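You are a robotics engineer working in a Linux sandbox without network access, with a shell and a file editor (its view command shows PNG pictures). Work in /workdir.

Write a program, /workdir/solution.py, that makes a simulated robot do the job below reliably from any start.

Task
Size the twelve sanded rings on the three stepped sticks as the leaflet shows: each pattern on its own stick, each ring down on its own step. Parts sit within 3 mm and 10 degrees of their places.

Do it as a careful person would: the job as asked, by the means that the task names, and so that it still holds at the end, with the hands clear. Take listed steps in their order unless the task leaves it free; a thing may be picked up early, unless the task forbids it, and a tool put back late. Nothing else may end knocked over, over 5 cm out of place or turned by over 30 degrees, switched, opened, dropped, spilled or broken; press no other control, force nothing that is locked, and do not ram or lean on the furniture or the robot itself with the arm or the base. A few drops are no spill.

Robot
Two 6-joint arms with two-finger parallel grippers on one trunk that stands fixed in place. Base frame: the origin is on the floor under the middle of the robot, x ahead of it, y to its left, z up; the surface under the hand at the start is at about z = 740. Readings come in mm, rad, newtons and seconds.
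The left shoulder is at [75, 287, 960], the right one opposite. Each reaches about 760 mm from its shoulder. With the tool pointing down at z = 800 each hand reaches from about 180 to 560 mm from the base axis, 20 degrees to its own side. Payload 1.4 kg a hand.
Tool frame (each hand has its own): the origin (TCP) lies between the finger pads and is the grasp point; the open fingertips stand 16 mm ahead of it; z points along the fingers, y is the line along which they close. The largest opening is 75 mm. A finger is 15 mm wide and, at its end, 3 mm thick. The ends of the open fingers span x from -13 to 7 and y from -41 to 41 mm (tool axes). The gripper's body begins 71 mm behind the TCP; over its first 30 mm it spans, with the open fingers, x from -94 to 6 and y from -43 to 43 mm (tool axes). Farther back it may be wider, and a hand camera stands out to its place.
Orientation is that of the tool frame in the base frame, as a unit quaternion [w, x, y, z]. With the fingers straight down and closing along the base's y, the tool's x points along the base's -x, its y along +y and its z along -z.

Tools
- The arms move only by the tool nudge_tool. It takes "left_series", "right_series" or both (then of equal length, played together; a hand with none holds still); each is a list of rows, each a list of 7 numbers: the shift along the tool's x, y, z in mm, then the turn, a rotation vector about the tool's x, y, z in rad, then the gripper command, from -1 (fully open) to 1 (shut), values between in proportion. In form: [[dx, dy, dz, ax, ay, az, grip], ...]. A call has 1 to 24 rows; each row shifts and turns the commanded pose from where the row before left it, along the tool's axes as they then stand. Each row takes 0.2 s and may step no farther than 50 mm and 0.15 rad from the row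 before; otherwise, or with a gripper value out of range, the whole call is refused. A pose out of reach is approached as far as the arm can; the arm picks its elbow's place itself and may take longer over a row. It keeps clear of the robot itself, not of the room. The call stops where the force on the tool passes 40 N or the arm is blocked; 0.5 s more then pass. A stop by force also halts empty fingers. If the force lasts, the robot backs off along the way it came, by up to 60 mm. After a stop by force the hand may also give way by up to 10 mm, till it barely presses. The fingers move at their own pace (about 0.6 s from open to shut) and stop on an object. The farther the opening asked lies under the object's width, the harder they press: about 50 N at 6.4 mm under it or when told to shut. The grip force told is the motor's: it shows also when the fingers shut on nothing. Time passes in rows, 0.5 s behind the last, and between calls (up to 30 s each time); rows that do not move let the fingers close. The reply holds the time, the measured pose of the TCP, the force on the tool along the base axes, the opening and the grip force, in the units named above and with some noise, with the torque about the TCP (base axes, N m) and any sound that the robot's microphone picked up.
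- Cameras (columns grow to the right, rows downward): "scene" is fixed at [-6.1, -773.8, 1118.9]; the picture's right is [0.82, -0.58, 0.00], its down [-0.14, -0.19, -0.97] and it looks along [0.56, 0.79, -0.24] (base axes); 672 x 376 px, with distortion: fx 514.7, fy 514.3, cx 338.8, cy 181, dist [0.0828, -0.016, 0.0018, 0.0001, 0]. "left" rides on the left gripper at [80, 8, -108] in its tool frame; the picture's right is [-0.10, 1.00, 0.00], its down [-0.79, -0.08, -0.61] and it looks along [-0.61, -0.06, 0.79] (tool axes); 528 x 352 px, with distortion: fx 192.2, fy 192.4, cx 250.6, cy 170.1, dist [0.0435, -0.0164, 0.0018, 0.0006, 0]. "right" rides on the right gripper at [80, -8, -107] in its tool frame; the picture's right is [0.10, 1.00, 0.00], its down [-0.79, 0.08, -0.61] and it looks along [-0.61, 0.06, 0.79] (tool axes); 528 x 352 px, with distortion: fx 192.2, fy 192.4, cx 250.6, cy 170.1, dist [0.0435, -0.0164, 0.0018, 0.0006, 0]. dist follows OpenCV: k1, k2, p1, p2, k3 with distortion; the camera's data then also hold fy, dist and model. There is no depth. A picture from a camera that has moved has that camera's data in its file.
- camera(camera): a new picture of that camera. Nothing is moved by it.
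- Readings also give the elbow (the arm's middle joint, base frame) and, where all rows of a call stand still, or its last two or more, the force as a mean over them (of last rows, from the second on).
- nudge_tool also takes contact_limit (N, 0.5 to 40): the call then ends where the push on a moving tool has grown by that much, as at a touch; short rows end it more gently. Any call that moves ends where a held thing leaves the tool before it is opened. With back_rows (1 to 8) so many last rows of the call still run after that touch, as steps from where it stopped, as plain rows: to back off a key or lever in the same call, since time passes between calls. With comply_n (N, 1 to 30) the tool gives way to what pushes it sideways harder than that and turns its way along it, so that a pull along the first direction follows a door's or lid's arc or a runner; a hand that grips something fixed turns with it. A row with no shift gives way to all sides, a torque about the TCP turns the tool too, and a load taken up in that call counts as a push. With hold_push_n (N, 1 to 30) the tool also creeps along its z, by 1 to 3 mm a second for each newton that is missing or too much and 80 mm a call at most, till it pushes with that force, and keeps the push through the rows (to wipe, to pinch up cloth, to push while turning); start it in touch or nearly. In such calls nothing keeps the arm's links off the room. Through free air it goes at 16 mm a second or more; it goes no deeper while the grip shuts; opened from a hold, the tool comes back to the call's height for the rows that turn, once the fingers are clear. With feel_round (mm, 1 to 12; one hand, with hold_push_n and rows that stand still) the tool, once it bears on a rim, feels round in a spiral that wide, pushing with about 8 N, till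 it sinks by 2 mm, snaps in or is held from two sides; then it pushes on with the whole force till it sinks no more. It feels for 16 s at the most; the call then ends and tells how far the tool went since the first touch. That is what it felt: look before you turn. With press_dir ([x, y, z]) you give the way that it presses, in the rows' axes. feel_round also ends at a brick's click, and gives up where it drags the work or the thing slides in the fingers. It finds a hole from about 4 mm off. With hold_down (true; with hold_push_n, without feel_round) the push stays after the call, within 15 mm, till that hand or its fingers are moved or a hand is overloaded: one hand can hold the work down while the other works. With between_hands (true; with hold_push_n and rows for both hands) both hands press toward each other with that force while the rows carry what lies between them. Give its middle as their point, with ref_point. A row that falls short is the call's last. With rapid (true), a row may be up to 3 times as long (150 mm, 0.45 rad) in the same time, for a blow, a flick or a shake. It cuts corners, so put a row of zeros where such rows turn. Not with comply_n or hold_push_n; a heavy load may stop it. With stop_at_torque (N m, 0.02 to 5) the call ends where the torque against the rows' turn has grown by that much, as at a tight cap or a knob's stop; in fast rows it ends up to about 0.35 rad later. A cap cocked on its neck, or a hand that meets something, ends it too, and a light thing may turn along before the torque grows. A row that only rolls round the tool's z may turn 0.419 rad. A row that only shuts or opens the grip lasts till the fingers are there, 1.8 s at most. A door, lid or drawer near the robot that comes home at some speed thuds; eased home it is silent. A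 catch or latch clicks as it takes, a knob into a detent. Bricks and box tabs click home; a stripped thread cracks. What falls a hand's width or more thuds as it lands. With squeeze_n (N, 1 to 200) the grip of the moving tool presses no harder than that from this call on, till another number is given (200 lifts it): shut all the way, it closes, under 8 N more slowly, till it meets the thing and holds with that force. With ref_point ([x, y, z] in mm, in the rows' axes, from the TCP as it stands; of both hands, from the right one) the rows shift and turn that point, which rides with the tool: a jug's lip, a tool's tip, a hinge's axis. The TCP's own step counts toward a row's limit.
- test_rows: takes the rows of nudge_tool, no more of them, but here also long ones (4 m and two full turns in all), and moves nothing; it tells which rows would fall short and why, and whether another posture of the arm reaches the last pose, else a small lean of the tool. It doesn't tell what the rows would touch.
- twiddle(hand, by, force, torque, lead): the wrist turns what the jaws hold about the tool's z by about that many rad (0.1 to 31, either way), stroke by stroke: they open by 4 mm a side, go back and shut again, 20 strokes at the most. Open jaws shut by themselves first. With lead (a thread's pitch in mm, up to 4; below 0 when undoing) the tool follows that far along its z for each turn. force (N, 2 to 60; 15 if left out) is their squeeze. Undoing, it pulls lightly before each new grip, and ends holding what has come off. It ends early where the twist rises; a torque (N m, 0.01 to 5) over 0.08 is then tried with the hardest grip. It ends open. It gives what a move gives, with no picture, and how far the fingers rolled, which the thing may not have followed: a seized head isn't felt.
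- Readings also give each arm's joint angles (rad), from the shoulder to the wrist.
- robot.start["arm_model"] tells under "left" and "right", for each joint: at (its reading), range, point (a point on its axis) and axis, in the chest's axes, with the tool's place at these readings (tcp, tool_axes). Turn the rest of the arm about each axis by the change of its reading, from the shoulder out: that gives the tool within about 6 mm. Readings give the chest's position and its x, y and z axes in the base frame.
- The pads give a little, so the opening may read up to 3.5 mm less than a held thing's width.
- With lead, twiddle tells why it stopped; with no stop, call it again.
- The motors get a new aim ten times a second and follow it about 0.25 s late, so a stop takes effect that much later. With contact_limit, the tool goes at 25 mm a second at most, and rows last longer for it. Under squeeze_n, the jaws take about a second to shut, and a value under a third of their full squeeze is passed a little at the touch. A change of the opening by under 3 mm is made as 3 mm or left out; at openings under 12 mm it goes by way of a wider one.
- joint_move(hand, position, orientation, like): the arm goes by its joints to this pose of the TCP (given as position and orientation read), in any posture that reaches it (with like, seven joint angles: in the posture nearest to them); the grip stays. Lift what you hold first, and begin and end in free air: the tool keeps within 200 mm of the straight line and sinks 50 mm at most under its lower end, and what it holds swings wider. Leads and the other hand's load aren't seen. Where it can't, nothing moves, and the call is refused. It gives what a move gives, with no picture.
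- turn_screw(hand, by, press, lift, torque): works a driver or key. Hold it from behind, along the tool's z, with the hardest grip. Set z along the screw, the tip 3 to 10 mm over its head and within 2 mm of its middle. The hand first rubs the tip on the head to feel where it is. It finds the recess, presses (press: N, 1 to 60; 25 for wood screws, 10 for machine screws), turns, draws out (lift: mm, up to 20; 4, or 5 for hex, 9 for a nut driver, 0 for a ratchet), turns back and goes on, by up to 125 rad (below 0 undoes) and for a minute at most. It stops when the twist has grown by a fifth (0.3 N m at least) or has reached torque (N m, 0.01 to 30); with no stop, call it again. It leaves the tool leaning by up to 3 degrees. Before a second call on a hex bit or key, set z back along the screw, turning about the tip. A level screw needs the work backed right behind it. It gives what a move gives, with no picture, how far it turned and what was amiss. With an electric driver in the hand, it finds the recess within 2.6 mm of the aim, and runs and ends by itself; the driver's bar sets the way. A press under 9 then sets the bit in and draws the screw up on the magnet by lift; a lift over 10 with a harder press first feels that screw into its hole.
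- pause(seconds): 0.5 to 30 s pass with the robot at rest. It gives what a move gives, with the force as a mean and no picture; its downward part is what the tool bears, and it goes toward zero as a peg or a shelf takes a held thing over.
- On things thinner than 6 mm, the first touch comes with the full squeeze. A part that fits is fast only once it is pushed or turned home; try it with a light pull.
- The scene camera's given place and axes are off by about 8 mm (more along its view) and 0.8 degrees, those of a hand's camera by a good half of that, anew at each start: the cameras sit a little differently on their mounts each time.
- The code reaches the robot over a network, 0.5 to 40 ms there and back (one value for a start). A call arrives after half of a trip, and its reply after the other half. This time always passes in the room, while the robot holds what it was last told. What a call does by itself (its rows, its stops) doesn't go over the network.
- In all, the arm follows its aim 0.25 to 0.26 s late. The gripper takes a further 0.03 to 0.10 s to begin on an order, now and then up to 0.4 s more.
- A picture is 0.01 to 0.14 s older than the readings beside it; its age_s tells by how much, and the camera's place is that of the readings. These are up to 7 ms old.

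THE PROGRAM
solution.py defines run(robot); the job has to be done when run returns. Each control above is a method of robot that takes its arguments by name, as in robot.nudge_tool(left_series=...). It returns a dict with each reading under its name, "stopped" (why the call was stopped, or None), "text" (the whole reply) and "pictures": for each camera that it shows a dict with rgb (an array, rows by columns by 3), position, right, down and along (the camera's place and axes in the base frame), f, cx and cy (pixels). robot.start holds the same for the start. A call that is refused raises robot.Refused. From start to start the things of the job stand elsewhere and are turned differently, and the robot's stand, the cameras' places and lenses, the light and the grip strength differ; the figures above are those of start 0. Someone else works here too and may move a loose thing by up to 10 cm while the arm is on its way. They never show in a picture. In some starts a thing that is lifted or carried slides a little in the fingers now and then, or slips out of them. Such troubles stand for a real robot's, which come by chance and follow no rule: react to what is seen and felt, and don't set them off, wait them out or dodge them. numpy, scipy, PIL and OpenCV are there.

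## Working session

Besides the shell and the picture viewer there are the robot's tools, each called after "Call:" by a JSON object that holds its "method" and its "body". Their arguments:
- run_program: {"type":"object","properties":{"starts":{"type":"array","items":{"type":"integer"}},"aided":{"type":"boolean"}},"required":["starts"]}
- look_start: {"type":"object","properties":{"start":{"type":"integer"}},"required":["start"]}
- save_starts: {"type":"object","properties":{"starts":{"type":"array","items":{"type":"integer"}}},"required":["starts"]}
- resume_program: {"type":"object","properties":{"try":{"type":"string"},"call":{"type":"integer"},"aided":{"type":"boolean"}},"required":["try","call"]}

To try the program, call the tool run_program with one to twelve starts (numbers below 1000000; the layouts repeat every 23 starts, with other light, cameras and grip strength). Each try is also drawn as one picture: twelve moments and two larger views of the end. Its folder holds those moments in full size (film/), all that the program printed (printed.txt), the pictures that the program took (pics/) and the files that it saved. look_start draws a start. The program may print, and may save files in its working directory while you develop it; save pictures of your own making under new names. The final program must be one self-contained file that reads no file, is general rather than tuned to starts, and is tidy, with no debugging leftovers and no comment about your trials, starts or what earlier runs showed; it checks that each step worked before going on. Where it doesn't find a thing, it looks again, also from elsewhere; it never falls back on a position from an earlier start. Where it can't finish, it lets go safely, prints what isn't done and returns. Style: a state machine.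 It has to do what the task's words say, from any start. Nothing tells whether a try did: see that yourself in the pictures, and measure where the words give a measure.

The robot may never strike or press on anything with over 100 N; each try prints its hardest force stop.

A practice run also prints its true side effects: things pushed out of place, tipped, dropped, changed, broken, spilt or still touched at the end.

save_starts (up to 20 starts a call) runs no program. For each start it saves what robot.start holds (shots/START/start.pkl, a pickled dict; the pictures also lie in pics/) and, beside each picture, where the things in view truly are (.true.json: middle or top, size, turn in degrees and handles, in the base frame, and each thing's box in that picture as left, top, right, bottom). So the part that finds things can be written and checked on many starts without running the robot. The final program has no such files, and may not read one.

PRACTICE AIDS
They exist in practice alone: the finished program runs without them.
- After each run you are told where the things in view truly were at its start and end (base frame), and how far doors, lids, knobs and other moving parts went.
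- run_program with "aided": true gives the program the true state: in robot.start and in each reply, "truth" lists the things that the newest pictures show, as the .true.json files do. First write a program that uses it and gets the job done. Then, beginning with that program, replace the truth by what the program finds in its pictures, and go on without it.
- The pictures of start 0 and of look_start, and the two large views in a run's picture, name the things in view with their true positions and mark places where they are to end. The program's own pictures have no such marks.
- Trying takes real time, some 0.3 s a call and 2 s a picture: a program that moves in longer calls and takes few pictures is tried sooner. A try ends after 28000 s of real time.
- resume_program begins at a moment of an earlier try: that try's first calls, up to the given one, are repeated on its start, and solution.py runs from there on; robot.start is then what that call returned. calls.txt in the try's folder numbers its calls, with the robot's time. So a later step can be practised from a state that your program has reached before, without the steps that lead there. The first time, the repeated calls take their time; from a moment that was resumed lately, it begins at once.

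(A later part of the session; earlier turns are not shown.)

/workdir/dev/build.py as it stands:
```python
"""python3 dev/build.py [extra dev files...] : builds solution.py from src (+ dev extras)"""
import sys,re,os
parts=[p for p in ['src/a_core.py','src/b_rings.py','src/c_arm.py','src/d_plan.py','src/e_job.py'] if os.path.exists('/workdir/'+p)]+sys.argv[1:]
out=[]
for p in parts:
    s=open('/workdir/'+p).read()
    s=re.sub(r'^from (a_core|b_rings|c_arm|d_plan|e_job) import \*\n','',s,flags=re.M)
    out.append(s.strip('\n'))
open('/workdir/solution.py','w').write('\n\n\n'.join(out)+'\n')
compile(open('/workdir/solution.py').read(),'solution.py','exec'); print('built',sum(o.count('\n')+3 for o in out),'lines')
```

```bash
cd /workdir; python3 dev/build.py dev/trace.py
```

```text
built 1408 lines
```

Call:
{"method": "run_program", "body": {"starts": [2046,2087,2032,2002,2040,2064,2001,2028,2005,2063,2044,2099], "aided": false}}

```text
start 2046: the program ran to its end; ended at 854 s after 508 calls; force stops 0; side effects: none; picture: runs/031_start2046/film.png
truly, at the start (base frame, mm): largest plain band middle [376.0, -163.0, 745.0], turned -17.0 degrees; large plain band middle [638.0, -226.0, 745.0], turned 45.0 degrees; medium plain band middle [520.0, 112.0, 745.0], turned -92.0 degrees; small plain band middle [516.0, -84.0, 745.0], turned -84.0 degrees; largest beaded band middle [380.0, 81.0, 746.0], turned -19.0 degrees; large beaded band middle [542.0, 209.0, 747.0], turned -35.0 degrees; medium beaded band middle [583.0, 163.0, 747.0], turned -4.0 degrees; small beaded band middle [567.0, -268.0, 746.0], turned 92.0 degrees; largest turquoise ring middle [522.0, 54.0, 746.0], turned -60.0 degrees; large turquoise ring middle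 [419.0, -75.0, 745.0], turned -89.0 degrees; medium turquoise ring middle [372.0, 32.0, 745.0], turned -157.0 degrees; small turquoise ring middle [431.0, 99.0, 745.0], turned 62.0 degrees; emery drum middle [512.0, -395.0, 774.0], turned -90.0 degrees; brass thumb nut middle [607.0, -310.0, 748.0], turned 90.0 degrees; steel flange middle [512.0, -455.0, 765.0], turned -90.0 degrees
truly, at the end (base frame, mm): largest plain band middle [675.0, 125.0, 779.0], turned 29.0 degrees; large plain band middle [675.0, 125.0, 795.0], turned 97.0 degrees; medium plain band middle [675.0, 125.0, 812.0], turned -88.0 degrees; small plain band middle [675.0, 125.0, 829.0], turned -60.0 degrees; largest beaded band middle [675.0, 40.0, 780.0], turned -6.0 degrees; large beaded band middle [675.0, 40.0, 797.0], turned -44.0 degrees; medium beaded band middle [675.0, 40.0, 814.0], turned -18.0 degrees; small beaded band middle [675.0, 40.0, 831.0], turned 147.0 degrees; largest turquoise ring middle [673.0, -45.0, 779.0], turned -90.0 degrees; large turquoise ring middle [673.0, -45.0, 796.0], turned -93.0 degrees; medium turquoise ring middle [673.0, -45.0, 813.0], turned -91.0 degrees; small turquoise ring middle [673.0, -45.0, 830.0], turned -89.0 degrees; emery drum middle [512.0, -395.0, 774.0], turned -90.0 degrees; steel flange middle [512.0, -455.0, 765.0], turned -90.0 degrees; hard felt wheel middle [512.0, -520.0, 772.0], turned -90.0 degrees; brass thumb nut middle [607.0, -368.0, 748.0], turned 90.0 degrees
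t 854 calls 509 cpu 33 {'aim': 15, 'face_stone': 4, 'set_down': 3}

start 2087: the program ran to its end; ended at 859 s after 507 calls; force stops 0; side effects: none; picture: runs/031_start2087/film.png
truly, at the start (base frame, mm): largest plain band middle [460.0, 288.0, 745.0], turned 137.0 degrees; large plain band middle [328.0, -56.0, 745.0], turned 62.0 degrees; medium plain band middle [506.0, -28.0, 745.0], turned -59.0 degrees; small plain band middle [389.0, 17.0, 745.0], turned 81.0 degrees; largest beaded band middle [536.0, -117.0, 747.0], turned 9.0 degrees; large beaded band middle [372.0, -128.0, 746.0], turned 163.0 degrees; medium beaded band middle [320.0, -155.0, 746.0], turned -68.0 degrees; small beaded band middle [544.0, -352.0, 746.0], turned -50.0 degrees; largest turquoise ring middle [452.0, -120.0, 746.0], turned 105.0 degrees; large turquoise ring middle [445.0, 237.0, 745.0], turned -155.0 degrees; medium turquoise ring middle [508.0, 228.0, 745.0], turned 82.0 degrees; small turquoise ring middle [378.0, -75.0, 745.0], turned -151.0 degrees; emery drum middle [462.0, -495.0, 774.0], turned -90.0 degrees; hard felt wheel middle [462.0, -620.0, 772.0], turned -90.0 degrees; brass thumb nut middle [557.0, -410.0, 748.0], turned 90.0 degrees; brass thumb nut middle [557.0, -468.0, 748.0], turned 90.0 degrees
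truly, at the end (base frame, mm): largest plain band middle [625.0, 25.0, 779.0], turned 103.0 degrees; large plain band middle [625.0, 25.0, 795.0], turned 89.0 degrees; medium plain band middle [625.0, 25.0, 812.0], turned -49.0 degrees; small plain band middle [625.0, 25.0, 829.0], turned 95.0 degrees; largest beaded band middle [625.0, -59.0, 780.0], turned 7.0 degrees; large beaded band middle [625.0, -60.0, 797.0], turned 158.0 degrees; medium beaded band middle [625.0, -60.0, 814.0], turned -87.0 degrees; small beaded band middle [625.0, -60.0, 831.0], turned -22.0 degrees; largest turquoise ring middle [623.0, -145.0, 779.0], turned -87.0 degrees; large turquoise ring middle [623.0, -145.0, 796.0], turned -91.0 degrees; medium turquoise ring middle [623.0, -145.0, 813.0], turned -88.0 degrees; small turquoise ring middle [623.0, -145.0, 830.0], turned -92.0 degrees; emery drum middle [462.0, -495.0, 774.0], turned -90.0 degrees; steel flange middle [462.0, -555.0, 765.0], turned -90.0 degrees; brass thumb nut middle [557.0, -410.0, 748.0], turned 90.0 degrees; brass thumb nut middle [557.0, -468.0, 748.0], turned 90.0 degrees
t 859 calls 508 cpu 43 {'aim': 15, 'set_down': 3, 'face_stone': 4, 'unwedge': 1}

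start 2032: the program ran to its end; ended at 897 s after 519 calls; force stops 0; side effects: none; picture: runs/031_start2032/film.png
truly, at the start (base frame, mm): largest plain band middle [456.0, -131.0, 745.0], turned -33.0 degrees; large plain band middle [336.0, -164.0, 745.0], turned -99.0 degrees; medium plain band middle [351.0, -38.0, 745.0], turned 82.0 degrees; small plain band middle [370.0, 92.0, 745.0], turned 59.0 degrees; largest beaded band middle [519.0, -47.0, 747.0], turned -3.0 degrees; large beaded band middle [501.0, -300.0, 746.0], turned -165.0 degrees; medium beaded band middle [438.0, -25.0, 747.0], turned 109.0 degrees; small beaded band middle [355.0, 13.0, 746.0], turned 74.0 degrees; largest turquoise ring middle [656.0, -180.0, 745.0], turned 79.0 degrees; large turquoise ring middle [584.0, 141.0, 745.0], turned 134.0 degrees; medium turquoise ring middle [473.0, 68.0, 746.0], turned -61.0 degrees; small turquoise ring middle [574.0, 241.0, 745.0], turned 121.0 degrees
truly, at the end (base frame, mm): largest plain band middle [625.0, 75.0, 779.0], turned 7.0 degrees; large plain band middle [625.0, 75.0, 795.0], turned -62.0 degrees; medium plain band middle [625.0, 75.0, 812.0], turned 106.0 degrees; small plain band middle [625.0, 75.0, 829.0], turned 71.0 degrees; largest beaded band middle [625.0, -10.0, 780.0], turned -3.0 degrees; large beaded band middle [625.0, -10.0, 797.0], turned -134.0 degrees; medium beaded band middle [625.0, -10.0, 814.0], turned 99.0 degrees; small beaded band middle [625.0, -10.0, 831.0], turned 56.0 degrees; largest turquoise ring middle [623.0, -95.0, 779.0], turned -91.0 degrees; large turquoise ring middle [623.0, -95.0, 796.0], turned -91.0 degrees; medium turquoise ring middle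 [623.0, -95.0, 813.0], turned -91.0 degrees; small turquoise ring middle [623.0, -95.0, 830.0], turned -89.0 degrees; emery drum middle [462.0, -445.0, 774.0], turned -90.0 degrees; steel flange middle [462.0, -505.0, 765.0], turned -90.0 degrees; hard felt wheel middle [462.0, -570.0, 772.0], turned -90.0 degrees; brass thumb nut middle [557.0, -360.0, 748.0], turned 90.0 degrees
t 897 calls 520 cpu 43 {'aim': 16, 'set_down': 3, 'face_stone': 5}

start 2002: the program ran to its end; ended at 761 s after 479 calls; force stops 0; side effects: none; picture: runs/031_start2002/film.png
truly, at the start (base frame, mm): largest plain band middle [381.0, 115.0, 745.0], turned 54.0 degrees; large plain band middle [538.0, -24.0, 745.0], turned -92.0 degrees; medium plain band middle [635.0, 271.0, 745.0], turned 118.0 degrees; small plain band middle [505.0, 140.0, 745.0], turned 141.0 degrees; largest beaded band middle [559.0, -182.0, 746.0], turned -6.0 degrees; large beaded band middle [565.0, 146.0, 747.0], turned -86.0 degrees; medium beaded band middle [521.0, 302.0, 747.0], turned 113.0 degrees; small beaded band middle [527.0, 240.0, 747.0], turned 22.0 degrees; largest turquoise ring middle [505.0, 42.0, 746.0], turned -180.0 degrees; large turquoise ring middle [425.0, 21.0, 745.0], turned -104.0 degrees; medium turquoise ring middle [428.0, 156.0, 745.0], turned -13.0 degrees; small turquoise ring middle [638.0, 339.0, 745.0], turned -66.0 degrees; emery drum middle [512.0, -345.0, 774.0], turned -90.0 degrees
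truly, at the end (base frame, mm): largest plain band middle [675.0, 175.0, 779.0], turned 78.0 degrees; large plain band middle [675.0, 175.0, 795.0], turned -72.0 degrees; medium plain band middle [675.0, 175.0, 812.0], turned 104.0 degrees; small plain band middle [675.0, 175.0, 829.0], turned 149.0 degrees; largest beaded band middle [675.0, 90.0, 780.0], turned 45.0 degrees; large beaded band middle [675.0, 90.0, 797.0], turned -89.0 degrees; medium beaded band middle [675.0, 90.0, 814.0], turned 94.0 degrees; small beaded band middle [675.0, 90.0, 831.0], turned 10.0 degrees; largest turquoise ring middle [673.0, 5.0, 779.0], turned -91.0 degrees; large turquoise ring middle [673.0, 5.0, 796.0], turned -90.0 degrees; medium turquoise ring middle [673.0, 5.0, 813.0], turned -89.0 degrees; small turquoise ring middle [673.0, 5.0, 830.0], turned -93.0 degrees; emery drum middle [512.0, -345.0, 774.0], turned -90.0 degrees; steel flange middle [512.0, -405.0, 765.0], turned -90.0 degrees; hard felt wheel middle [512.0, -470.0, 772.0], turned -90.0 degrees; black capacitor middle [607.0, -380.0, 756.0], turned -84.0 degrees
t 761 calls 480 cpu 26 {'aim': 13, 'face_stone': 4, 'set_down': 1}

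start 2040: the program ran to its end; ended at 833 s after 496 calls; force stops 0; side effects: none; picture: runs/031_start2040/film.png
truly, at the start (base frame, mm): largest plain band middle [420.0, 40.0, 745.0], turned -176.0 degrees; large plain band middle [540.0, -327.0, 745.0], turned -132.0 degrees; medium plain band middle [581.0, -243.0, 745.0], turned -90.0 degrees; small plain band middle [318.0, -112.0, 745.0], turned 61.0 degrees; largest beaded band middle [455.0, -132.0, 747.0], turned -97.0 degrees; large beaded band middle [603.0, -359.0, 746.0], turned -55.0 degrees; medium beaded band middle [370.0, -263.0, 746.0], turned -21.0 degrees; small beaded band middle [465.0, 95.0, 747.0], turned 159.0 degrees; largest turquoise ring middle [387.0, -146.0, 745.0], turned 123.0 degrees; large turquoise ring middle [289.0, 33.0, 745.0], turned -3.0 degrees; medium turquoise ring middle [463.0, -76.0, 746.0], turned -1.0 degrees; small turquoise ring middle [472.0, 199.0, 745.0], turned 6.0 degrees; emery drum middle [462.0, -495.0, 774.0], turned -90.0 degrees; brass thumb nut middle [557.0, -410.0, 748.0], turned 90.0 degrees
truly, at the end (base frame, mm): largest plain band middle [625.0, 25.0, 779.0], turned -157.0 degrees; large plain band middle [625.0, 25.0, 795.0], turned -103.0 degrees; medium plain band middle [625.0, 25.0, 812.0], turned -64.0 degrees; small plain band middle [625.0, 25.0, 829.0], turned 90.0 degrees; largest beaded band middle [625.0, -59.0, 780.0], turned -95.0 degrees; large beaded band middle [625.0, -60.0, 797.0], turned -24.0 degrees; medium beaded band middle [625.0, -60.0, 814.0], turned -5.0 degrees; small beaded band middle [625.0, -60.0, 831.0], turned 137.0 degrees; largest turquoise ring middle [623.0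, -145.0, 779.0], turned -90.0 degrees; large turquoise ring middle [623.0, -145.0, 796.0], turned -92.0 degrees; medium turquoise ring middle [623.0, -145.0, 813.0], turned -90.0 degrees; small turquoise ring middle [623.0, -145.0, 830.0], turned -93.0 degrees; emery drum middle [462.0, -495.0, 774.0], turned -90.0 degrees; steel flange middle [462.0, -555.0, 765.0], turned -90.0 degrees; brass thumb nut middle [557.0, -410.0, 748.0], turned 90.0 degrees; brass thumb nut middle [557.0, -468.0, 748.0], turned 90.0 degrees
t 833 calls 497 cpu 32 {'aim': 14, 'set_down': 2, 'face_stone': 5, 'unwedge': 2, 'X unlocated': 1}

start 2064: the program ran to its end; ended at 900 s after 548 calls; force stops 0; side effects: none; picture: runs/031_start2064/film.png
truly, at the start (base frame, mm): largest plain band middle [460.0, 288.0, 745.0], turned 137.0 degrees; large plain band middle [328.0, -56.0, 745.0], turned 62.0 degrees; medium plain band middle [506.0, -28.0, 745.0], turned -59.0 degrees; small plain band middle [389.0, 17.0, 745.0], turned 81.0 degrees; largest beaded band middle [536.0, -117.0, 747.0], turned 9.0 degrees; large beaded band middle [372.0, -128.0, 746.0], turned 163.0 degrees; medium beaded band middle [320.0, -155.0, 746.0], turned -68.0 degrees; small beaded band middle [544.0, -352.0, 746.0], turned -50.0 degrees; largest turquoise ring middle [452.0, -120.0, 746.0], turned 105.0 degrees; large turquoise ring middle [445.0, 237.0, 745.0], turned -155.0 degrees; medium turquoise ring middle [508.0, 228.0, 745.0], turned 82.0 degrees; small turquoise ring middle [378.0, -75.0, 745.0], turned -151.0 degrees; emery drum middle [462.0, -495.0, 774.0], turned -90.0 degrees; steel flange middle [462.0, -555.0, 765.0], turned -90.0 degrees; hard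 felt wheel middle [462.0, -620.0, 772.0], turned -90.0 degrees; brass thumb nut middle [557.0, -410.0, 748.0], turned 90.0 degrees
truly, at the end (base frame, mm): largest plain band middle [625.0, 25.0, 779.0], turned 99.0 degrees; large plain band middle [625.0, 25.0, 795.0], turned 88.0 degrees; medium plain band middle [625.0, 25.0, 812.0], turned -47.0 degrees; small plain band middle [625.0, 25.0, 829.0], turned 96.0 degrees; largest beaded band middle [625.0, -60.0, 780.0], turned 10.0 degrees; large beaded band middle [625.0, -60.0, 797.0], turned 159.0 degrees; medium beaded band middle [625.0, -60.0, 814.0], turned -87.0 degrees; small beaded band middle [625.0, -60.0, 831.0], turned -21.0 degrees; largest turquoise ring middle [623.0, -145.0, 779.0], turned -89.0 degrees; large turquoise ring middle [623.0, -145.0, 796.0], turned -89.0 degrees; medium turquoise ring middle [623.0, -145.0, 813.0], turned -88.0 degrees; small turquoise ring middle [623.0, -145.0, 830.0], turned -93.0 degrees; emery drum middle [462.0, -495.0, 774.0], turned -90.0 degrees; steel flange middle [462.0, -555.0, 765.0], turned -90.0 degrees; brass thumb nut middle [557.0, -410.0, 748.0], turned 90.0 degrees; brass thumb nut middle [557.0, -468.0, 748.0], turned 90.0 degrees
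t 900 calls 549 cpu 43 {'aim': 15, 'set_down': 3, 'face_stone': 5}

start 2001: the program ran to its end; ended at 772 s after 454 calls; force stops 0; side effects: none; picture: runs/031_start2001/film.png
truly, at the start (base frame, mm): largest plain band middle [517.0, 121.0, 745.0], turned 99.0 degrees; large plain band middle [479.0, -122.0, 745.0], turned 105.0 degrees; medium plain band middle [482.0, 33.0, 745.0], turned -5.0 degrees; small plain band middle [521.0, 199.0, 745.0], turned -5.0 degrees; largest beaded band middle [365.0, -143.0, 746.0], turned 76.0 degrees; large beaded band middle [511.0, -321.0, 746.0], turned -103.0 degrees; medium beaded band middle [343.0, -96.0, 746.0], turned 87.0 degrees; small beaded band middle [496.0, -259.0, 746.0], turned 173.0 degrees; largest turquoise ring middle [623.0, -203.0, 745.0], turned 110.0 degrees; large turquoise ring middle [553.0, -63.0, 746.0], turned -72.0 degrees; medium turquoise ring middle [352.0, 63.0, 745.0], turned -132.0 degrees; small turquoise ring middle [322.0, -52.0, 745.0], turned 62.0 degrees
truly, at the end (base frame, mm): largest plain band middle [625.0, 75.0, 779.0], turned 96.0 degrees; large plain band middle [625.0, 75.0, 795.0], turned 130.0 degrees; medium plain band middle [625.0, 75.0, 812.0], turned 6.0 degrees; small plain band middle [625.0, 75.0, 829.0], turned -15.0 degrees; largest beaded band middle [625.0, -10.0, 780.0], turned 72.0 degrees; large beaded band middle [625.0, -10.0, 797.0], turned -72.0 degrees; medium beaded band middle [625.0, -10.0, 814.0], turned 74.0 degrees; small beaded band middle [625.0, -10.0, 831.0], turned -166.0 degrees; largest turquoise ring middle [623.0, -95.0, 779.0], turned -88.0 degrees; large turquoise ring middle [623.0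, -95.0, 796.0], turned -89.0 degrees; medium turquoise ring middle [623.0, -95.0, 813.0], turned -92.0 degrees; small turquoise ring middle [623.0, -95.0, 830.0], turned -86.0 degrees; emery drum middle [462.0, -445.0, 774.0], turned -90.0 degrees; steel flange middle [462.0, -505.0, 765.0], turned -90.0 degrees; hard felt wheel middle [462.0, -570.0, 772.0], turned -90.0 degrees; brass thumb nut middle [557.0, -360.0, 748.0], turned 90.0 degrees
t 772 calls 455 cpu 30 {'aim': 13, 'set_down': 1, 'face_stone': 4, 'unwedge': 1, 'X unlocated': 1}

start 2028: the program ran to its end; ended at 922 s after 537 calls; force stops 0; side effects: none; picture: runs/031_start2028/film.png
truly, at the start (base frame, mm): largest plain band middle [475.0, 176.0, 745.0], turned 146.0 degrees; large plain band middle [680.0, -205.0, 745.0], turned -25.0 degrees; medium plain band middle [374.0, -37.0, 745.0], turned 119.0 degrees; small plain band middle [405.0, -186.0, 745.0], turned 32.0 degrees; largest beaded band middle [551.0, 363.0, 746.0], turned 27.0 degrees; large beaded band middle [507.0, -155.0, 747.0], turned 170.0 degrees; medium beaded band middle [290.0, 66.0, 746.0], turned -54.0 degrees; small beaded band middle [504.0, -1.0, 747.0], turned 93.0 degrees; largest turquoise ring middle [412.0, -300.0, 745.0], turned 94.0 degrees; large turquoise ring middle [485.0, 99.0, 746.0], turned 147.0 degrees; medium turquoise ring middle [516.0, -56.0, 746.0], turned 116.0 degrees; small turquoise ring middle [374.0, 88.0, 745.0], turned -47.0 degrees; emery drum middle [462.0, -445.0, 774.0], turned -90.0 degrees; steel flange middle [462.0, -505.0, 765.0], turned -90.0 degrees; hard felt wheel middle [462.0, -570.0, 772.0], turned -90.0 degrees; black capacitor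 middle [557.0, -480.0, 756.0], turned -84.0 degrees
truly, at the end (base frame, mm): largest plain band middle [625.0, 76.0, 779.0], turned 136.0 degrees; large plain band middle [625.0, 75.0, 795.0], turned 1.0 degrees; medium plain band middle [625.0, 75.0, 812.0], turned 148.0 degrees; small plain band middle [625.0, 75.0, 829.0], turned 66.0 degrees; largest beaded band middle [625.0, -9.0, 780.0], turned -27.0 degrees; large beaded band middle [625.0, -10.0, 797.0], turned -177.0 degrees; medium beaded band middle [625.0, -10.0, 814.0], turned -97.0 degrees; small beaded band middle [625.0, -10.0, 831.0], turned 87.0 degrees; largest turquoise ring middle [623.0, -95.0, 779.0], turned -89.0 degrees; large turquoise ring middle [623.0, -95.0, 796.0], turned -91.0 degrees; medium turquoise ring middle [623.0, -95.0, 813.0], turned -88.0 degrees; small turquoise ring middle [623.0, -95.0, 830.0], turned -95.0 degrees; emery drum middle [462.0, -445.0, 774.0], turned -90.0 degrees; steel flange middle [462.0, -505.0, 765.0], turned -90.0 degrees; hard felt wheel middle [462.0, -570.0, 772.0], turned -90.0 degrees; brass thumb nut middle [557.0, -360.0, 748.0], turned 90.0 degrees
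t 922 calls 538 cpu 44 {'aim': 16, 'X unlocated': 1, 'set_down': 3, 'face_stone': 5, 'unwedge': 1}

start 2005: the program ran to its end; ended at 848 s after 494 calls; force stops 0; side effects: none; picture: runs/031_start2005/film.png
truly, at the start (base frame, mm): largest plain band middle [475.0, 176.0, 745.0], turned 146.0 degrees; large plain band middle [680.0, -205.0, 745.0], turned -25.0 degrees; medium plain band middle [374.0, -37.0, 745.0], turned 119.0 degrees; small plain band middle [405.0, -186.0, 745.0], turned 32.0 degrees; largest beaded band middle [551.0, 363.0, 746.0], turned 27.0 degrees; large beaded band middle [507.0, -155.0, 747.0], turned 170.0 degrees; medium beaded band middle [290.0, 66.0, 746.0], turned -54.0 degrees; small beaded band middle [504.0, -1.0, 747.0], turned 93.0 degrees; largest turquoise ring middle [412.0, -300.0, 745.0], turned 94.0 degrees; large turquoise ring middle [485.0, 99.0, 746.0], turned 147.0 degrees; medium turquoise ring middle [516.0, -56.0, 746.0], turned 116.0 degrees; small turquoise ring middle [374.0, 88.0, 745.0], turned -47.0 degrees; emery drum middle [462.0, -445.0, 774.0], turned -90.0 degrees; brass thumb nut middle [557.0, -360.0, 748.0], turned 90.0 degrees
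truly, at the end (base frame, mm): largest plain band middle [625.0, 75.0, 779.0], turned 141.0 degrees; large plain band middle [625.0, 75.0, 795.0], turned -2.0 degrees; medium plain band middle [625.0, 75.0, 812.0], turned 156.0 degrees; small plain band middle [625.0, 75.0, 829.0], turned 66.0 degrees; largest beaded band middle [625.0, -10.0, 780.0], turned -9.0 degrees; large beaded band middle [625.0, -10.0, 797.0], turned -179.0 degrees; medium beaded band middle [625.0, -10.0, 814.0], turned -99.0 degrees; small beaded band middle [625.0, -10.0, 831.0], turned 87.0 degrees; largest turquoise ring middle [623.0, -95.0, 779.0], turned -84.0 degrees; large turquoise ring middle [623.0, -95.0, 796.0], turned -92.0 degrees; medium turquoise ring middle [623.0, -95.0, 813.0], turned -89.0 degrees; small turquoise ring middle [623.0, -95.0, 830.0], turned -92.0 degrees; emery drum middle [462.0, -445.0, 774.0], turned -90.0 degrees; steel flange middle [462.0, -505.0, 765.0], turned -90.0 degrees; hard felt wheel middle [462.0, -570.0, 772.0], turned -90.0 degrees; brass thumb nut middle [557.0, -360.0, 748.0], turned 90.0 degrees
t 848 calls 495 cpu 43 {'aim': 15, 'X unlocated': 1, 'set_down': 3, 'face_stone': 4, 'unwedge': 1}

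start 2063: the program ran to its end; ended at 814 s after 476 calls; force stops 0; side effects: none; picture: runs/031_start2063/film.png
truly, at the start (base frame, mm): largest plain band middle [420.0, 40.0, 745.0], turned -176.0 degrees; large plain band middle [540.0, -328.0, 745.0], turned -132.0 degrees; medium plain band middle [581.0, -243.0, 745.0], turned -90.0 degrees; small plain band middle [318.0, -112.0, 745.0], turned 61.0 degrees; largest beaded band middle [455.0, -132.0, 747.0], turned -97.0 degrees; large beaded band middle [603.0, -359.0, 746.0], turned -55.0 degrees; medium beaded band middle [370.0, -263.0, 746.0], turned -21.0 degrees; small beaded band middle [465.0, 95.0, 747.0], turned 159.0 degrees; largest turquoise ring middle [387.0, -146.0, 745.0], turned 123.0 degrees; large turquoise ring middle [289.0, 33.0, 745.0], turned -3.0 degrees; medium turquoise ring middle [463.0, -76.0, 746.0], turned -1.0 degrees; small turquoise ring middle [472.0, 199.0, 745.0], turned 6.0 degrees; emery drum middle [462.0, -495.0, 774.0], turned -90.0 degrees; brass thumb nut middle [557.0, -410.0, 748.0], turned 90.0 degrees; brass thumb nut middle [557.0, -468.0, 748.0], turned 90.0 degrees; steel flange middle [462.0, -555.0, 765.0], turned -90.0 degrees
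truly, at the end (base frame, mm): largest plain band middle [625.0, 25.0, 779.0], turned -164.0 degrees; large plain band middle [625.0, 25.0, 795.0], turned -104.0 degrees; medium plain band middle [625.0, 25.0, 812.0], turned -65.0 degrees; small plain band middle [625.0, 25.0, 829.0], turned 89.0 degrees; largest beaded band middle [625.0, -60.0, 780.0], turned -97.0 degrees; large beaded band middle [625.0, -60.0, 797.0], turned -21.0 degrees; medium beaded band middle [625.0, -60.0, 814.0], turned -6.0 degrees; small beaded band middle [625.0, -60.0, 831.0], turned 138.0 degrees; largest turquoise ring middle [623.0, -145.0, 779.0], turned -91.0 degrees; large turquoise ring middle [623.0, -145.0, 796.0], turned -90.0 degrees; medium turquoise ring middle [623.0, -145.0, 813.0], turned -93.0 degrees; small turquoise ring middle [623.0, -145.0, 830.0], turned -93.0 degrees; emery drum middle [462.0, -495.0, 774.0], turned -90.0 degrees; steel flange middle [462.0, -555.0, 765.0], turned -90.0 degrees; brass thumb nut middle [557.0, -410.0, 748.0], turned 90.0 degrees; brass thumb nut middle [557.0, -468.0, 748.0], turned 90.0 degrees
t 814 calls 477 cpu 35 {'aim': 15, 'set_down': 2, 'face_stone': 4}

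start 2044: the program ran to its end; ended at 814 s after 472 calls; force stops 0; side effects: none; picture: runs/031_start2044/film.png
truly, at the start (base frame, mm): largest plain band middle [494.0, -51.0, 745.0], turned -121.0 degrees; large plain band middle [340.0, 42.0, 745.0], turned -104.0 degrees; medium plain band middle [496.0, 4.0, 745.0], turned 43.0 degrees; small plain band middle [334.0, -87.0, 745.0], turned 175.0 degrees; largest beaded band middle [497.0, 215.0, 746.0], turned 91.0 degrees; large beaded band middle [383.0, -77.0, 746.0], turned -157.0 degrees; medium beaded band middle [481.0, -128.0, 747.0], turned -48.0 degrees; small beaded band middle [516.0, -406.0, 746.0], turned 62.0 degrees; largest turquoise ring middle [550.0, -169.0, 746.0], turned 143.0 degrees; large turquoise ring middle [456.0, 69.0, 746.0], turned -102.0 degrees; medium turquoise ring middle [344.0, -212.0, 745.0], turned -59.0 degrees; small turquoise ring middle [604.0, 114.0, 745.0], turned -25.0 degrees; emery drum middle [462.0, -495.0, 774.0], turned -90.0 degrees; brass thumb nut middle [557.0, -410.0, 748.0], turned 90.0 degrees
truly, at the end (base frame, mm): largest plain band middle [625.0, 25.0, 779.0], turned -105.0 degrees; large plain band middle [625.0, 25.0, 795.0], turned -87.0 degrees; medium plain band middle [625.0, 25.0, 812.0], turned 53.0 degrees; small plain band middle [625.0, 25.0, 829.0], turned -161.0 degrees; largest beaded band middle [625.0, -60.0, 780.0], turned 69.0 degrees; large beaded band middle [625.0, -60.0, 797.0], turned -169.0 degrees; medium beaded band middle [625.0, -60.0, 814.0], turned -47.0 degrees; small beaded band middle [625.0, -60.0, 831.0], turned 93.0 degrees; largest turquoise ring middle [623.0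, -144.0, 779.0], turned -95.0 degrees; large turquoise ring middle [623.0, -145.0, 796.0], turned -90.0 degrees; medium turquoise ring middle [623.0, -145.0, 813.0], turned -92.0 degrees; small turquoise ring middle [623.0, -145.0, 830.0], turned -91.0 degrees; emery drum middle [462.0, -495.0, 774.0], turned -90.0 degrees; steel flange middle [462.0, -555.0, 765.0], turned -90.0 degrees; brass thumb nut middle [557.0, -410.0, 748.0], turned 90.0 degrees; brass thumb nut middle [557.0, -468.0, 748.0], turned 90.0 degrees
t 814 calls 473 cpu 37 {'aim': 15, 'set_down': 2, 'face_stone': 4, 'unwedge': 1}

start 2099: the program ran to its end; ended at 862 s after 508 calls; force stops 0; side effects: none; picture: runs/031_start2099/film.png
truly, at the start (base frame, mm): largest plain band middle [371.0, 196.0, 745.0], turned 112.0 degrees; large plain band middle [351.0, -65.0, 745.0], turned -23.0 degrees; medium plain band middle [506.0, -333.0, 745.0], turned 37.0 degrees; small plain band middle [369.0, 77.0, 745.0], turned -129.0 degrees; largest beaded band middle [485.0, -123.0, 747.0], turned 118.0 degrees; large beaded band middle [489.0, 62.0, 747.0], turned -46.0 degrees; medium beaded band middle [371.0, -174.0, 746.0], turned -41.0 degrees; small beaded band middle [372.0, -10.0, 746.0], turned 152.0 degrees; largest turquoise ring middle [534.0, -275.0, 745.0], turned -129.0 degrees; large turquoise ring middle [388.0, 125.0, 745.0], turned 65.0 degrees; medium turquoise ring middle [420.0, -268.0, 745.0], turned 103.0 degrees; small turquoise ring middle [629.0, 193.0, 745.0], turned 161.0 degrees
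truly, at the end (base frame, mm): largest plain band middle [625.0, 75.0, 779.0], turned 113.0 degrees; large plain band middle [625.0, 75.0, 795.0], turned 3.0 degrees; medium plain band middle [625.0, 75.0, 812.0], turned 70.0 degrees; small plain band middle [625.0, 75.0, 829.0], turned -115.0 degrees; largest beaded band middle [625.0, -10.0, 780.0], turned 118.0 degrees; large beaded band middle [625.0, -10.0, 797.0], turned -60.0 degrees; medium beaded band middle [625.0, -10.0, 814.0], turned -40.0 degrees; small beaded band middle [625.0, -10.0, 831.0], turned 137.0 degrees; largest turquoise ring middle [623.0, -95.0, 779.0], turned -92.0 degrees; large turquoise ring middle [623.0, -95.0, 796.0], turned -91.0 degrees; medium turquoise ring middle [623.0, -95.0, 813.0], turned -90.0 degrees; small turquoise ring middle [623.0, -95.0, 830.0], turned -92.0 degrees; emery drum middle [462.0, -445.0, 774.0], turned -90.0 degrees; steel flange middle [462.0, -505.0, 765.0], turned -90.0 degrees; hard felt wheel middle [462.0, -570.0, 772.0], turned -90.0 degrees; brass thumb nut middle [557.0, -360.0, 748.0], turned 90.0 degrees
t 862 calls 509 cpu 38 {'aim': 16, 'face_stone': 4, 'X unlocated': 1, 'unwedge': 1, 'set_down': 2}
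```

```bash
cd /workdir; python3 dev/build.py; cp solution.py dev/final_candidate_2.py; md5sum solution.py; python3 -c "import solution"; awk 'length>120' solution.py | wc -l; grep -n "open(\|pickle\|truth\|print(\|TODO\|debug" solution.py; diff dev/final_candidate_1.py solution.py
```

```text
built 1328 lines
ad9deb6cfa25d15ff13a41c8c9e76dca  solution.py
0
1028:            print(f"Not done: the {SIZES[size]} {PATTERNS[pattern]} ring is not in its place.")
1107:                print(f"The {arm.side} camera does not show the fingers as expected.")
780,781c780,793
<     def calibrate(self, views):
<         """Finds the camera's true seat on the hand from pictures of the fingers at known openings."""
---
>     def calibrate(self):
>         """Finds the camera's true seat on the hand from pictures of the fingers; False if none fits."""
>         views = []
>         for opening in (75, 25):
>             self.run([], opening, rest=10)
>             views.append((self.picture(), self.opening))
>         fits = [self.fit_mount(views, np.r_[shift, np.zeros(4)]) for shift in product(range(-12, 13, 6), repeat=2)]
>         share, mount = max(fits, key=lambda fit: fit[0])
>         if share > 0.7:
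>             self.mount = mount
>         return share > 0.7
> 
>     def fit_mount(self, views, change):
>         """Fits the fingers' outlines from a guessed change of the seat; gives the share that fits and the seat."""
787,789c799,800
<         (p, R), change = self.mount, np.zeros(6)
<         stiffness = np.diag(1 / np.array([2.5, 3.5, 8, 0.005, 0.005, 0.005]) ** 2)
<         for reach in (24, 16, 10, 6, 4, 4):
---
>         (p, R), stiffness = self.mount, np.diag(1 / np.array([3.5, 3.5, 8, 0.005, 0.005, 0.005]) ** 2)
>         for reach in (24, 24, 16, 10, 6, 4, 4):
801,805c812,814
<             change += np.linalg.solve(information, pull)
<         if np.sum(np.array(misses) < 1) < 1.2 * len(marks) * len(views):
<             return False
<         self.mount = p + R @ change[:3], R @ turn(change[3:])
<         return True
---
>             change = change + np.linalg.solve(information, pull)
>         share = np.sum(np.array(misses) < 1) / (2 * len(marks) * len(views))
>         return share, (p + R @ change[:3], R @ turn(change[3:]))
1092,1096c1101,1103
<                 arm.move(self.planner.from_base(400, 360 * arm.sign, 310, heading * DEG * arm.sign, tilt * DEG),
<                          opening=75, rest=3)
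<                 views = [(arm.picture(), arm.opening)]
<                 arm.fingers(25)
<                 if arm.calibrate(views + [(arm.picture(), arm.opening)]):
---
>                 arm.move(self.planner.from_base(400, 360 * arm.sign, 310, heading * DEG * arm.sign, tilt * DEG))
>                 calibrated = arm.calibrate()
>                 if calibrated:
1098a1106,1108
>             if not calibrated:
>                 print(f"The {arm.side} camera does not show the fingers as expected.")
>                 return None
```

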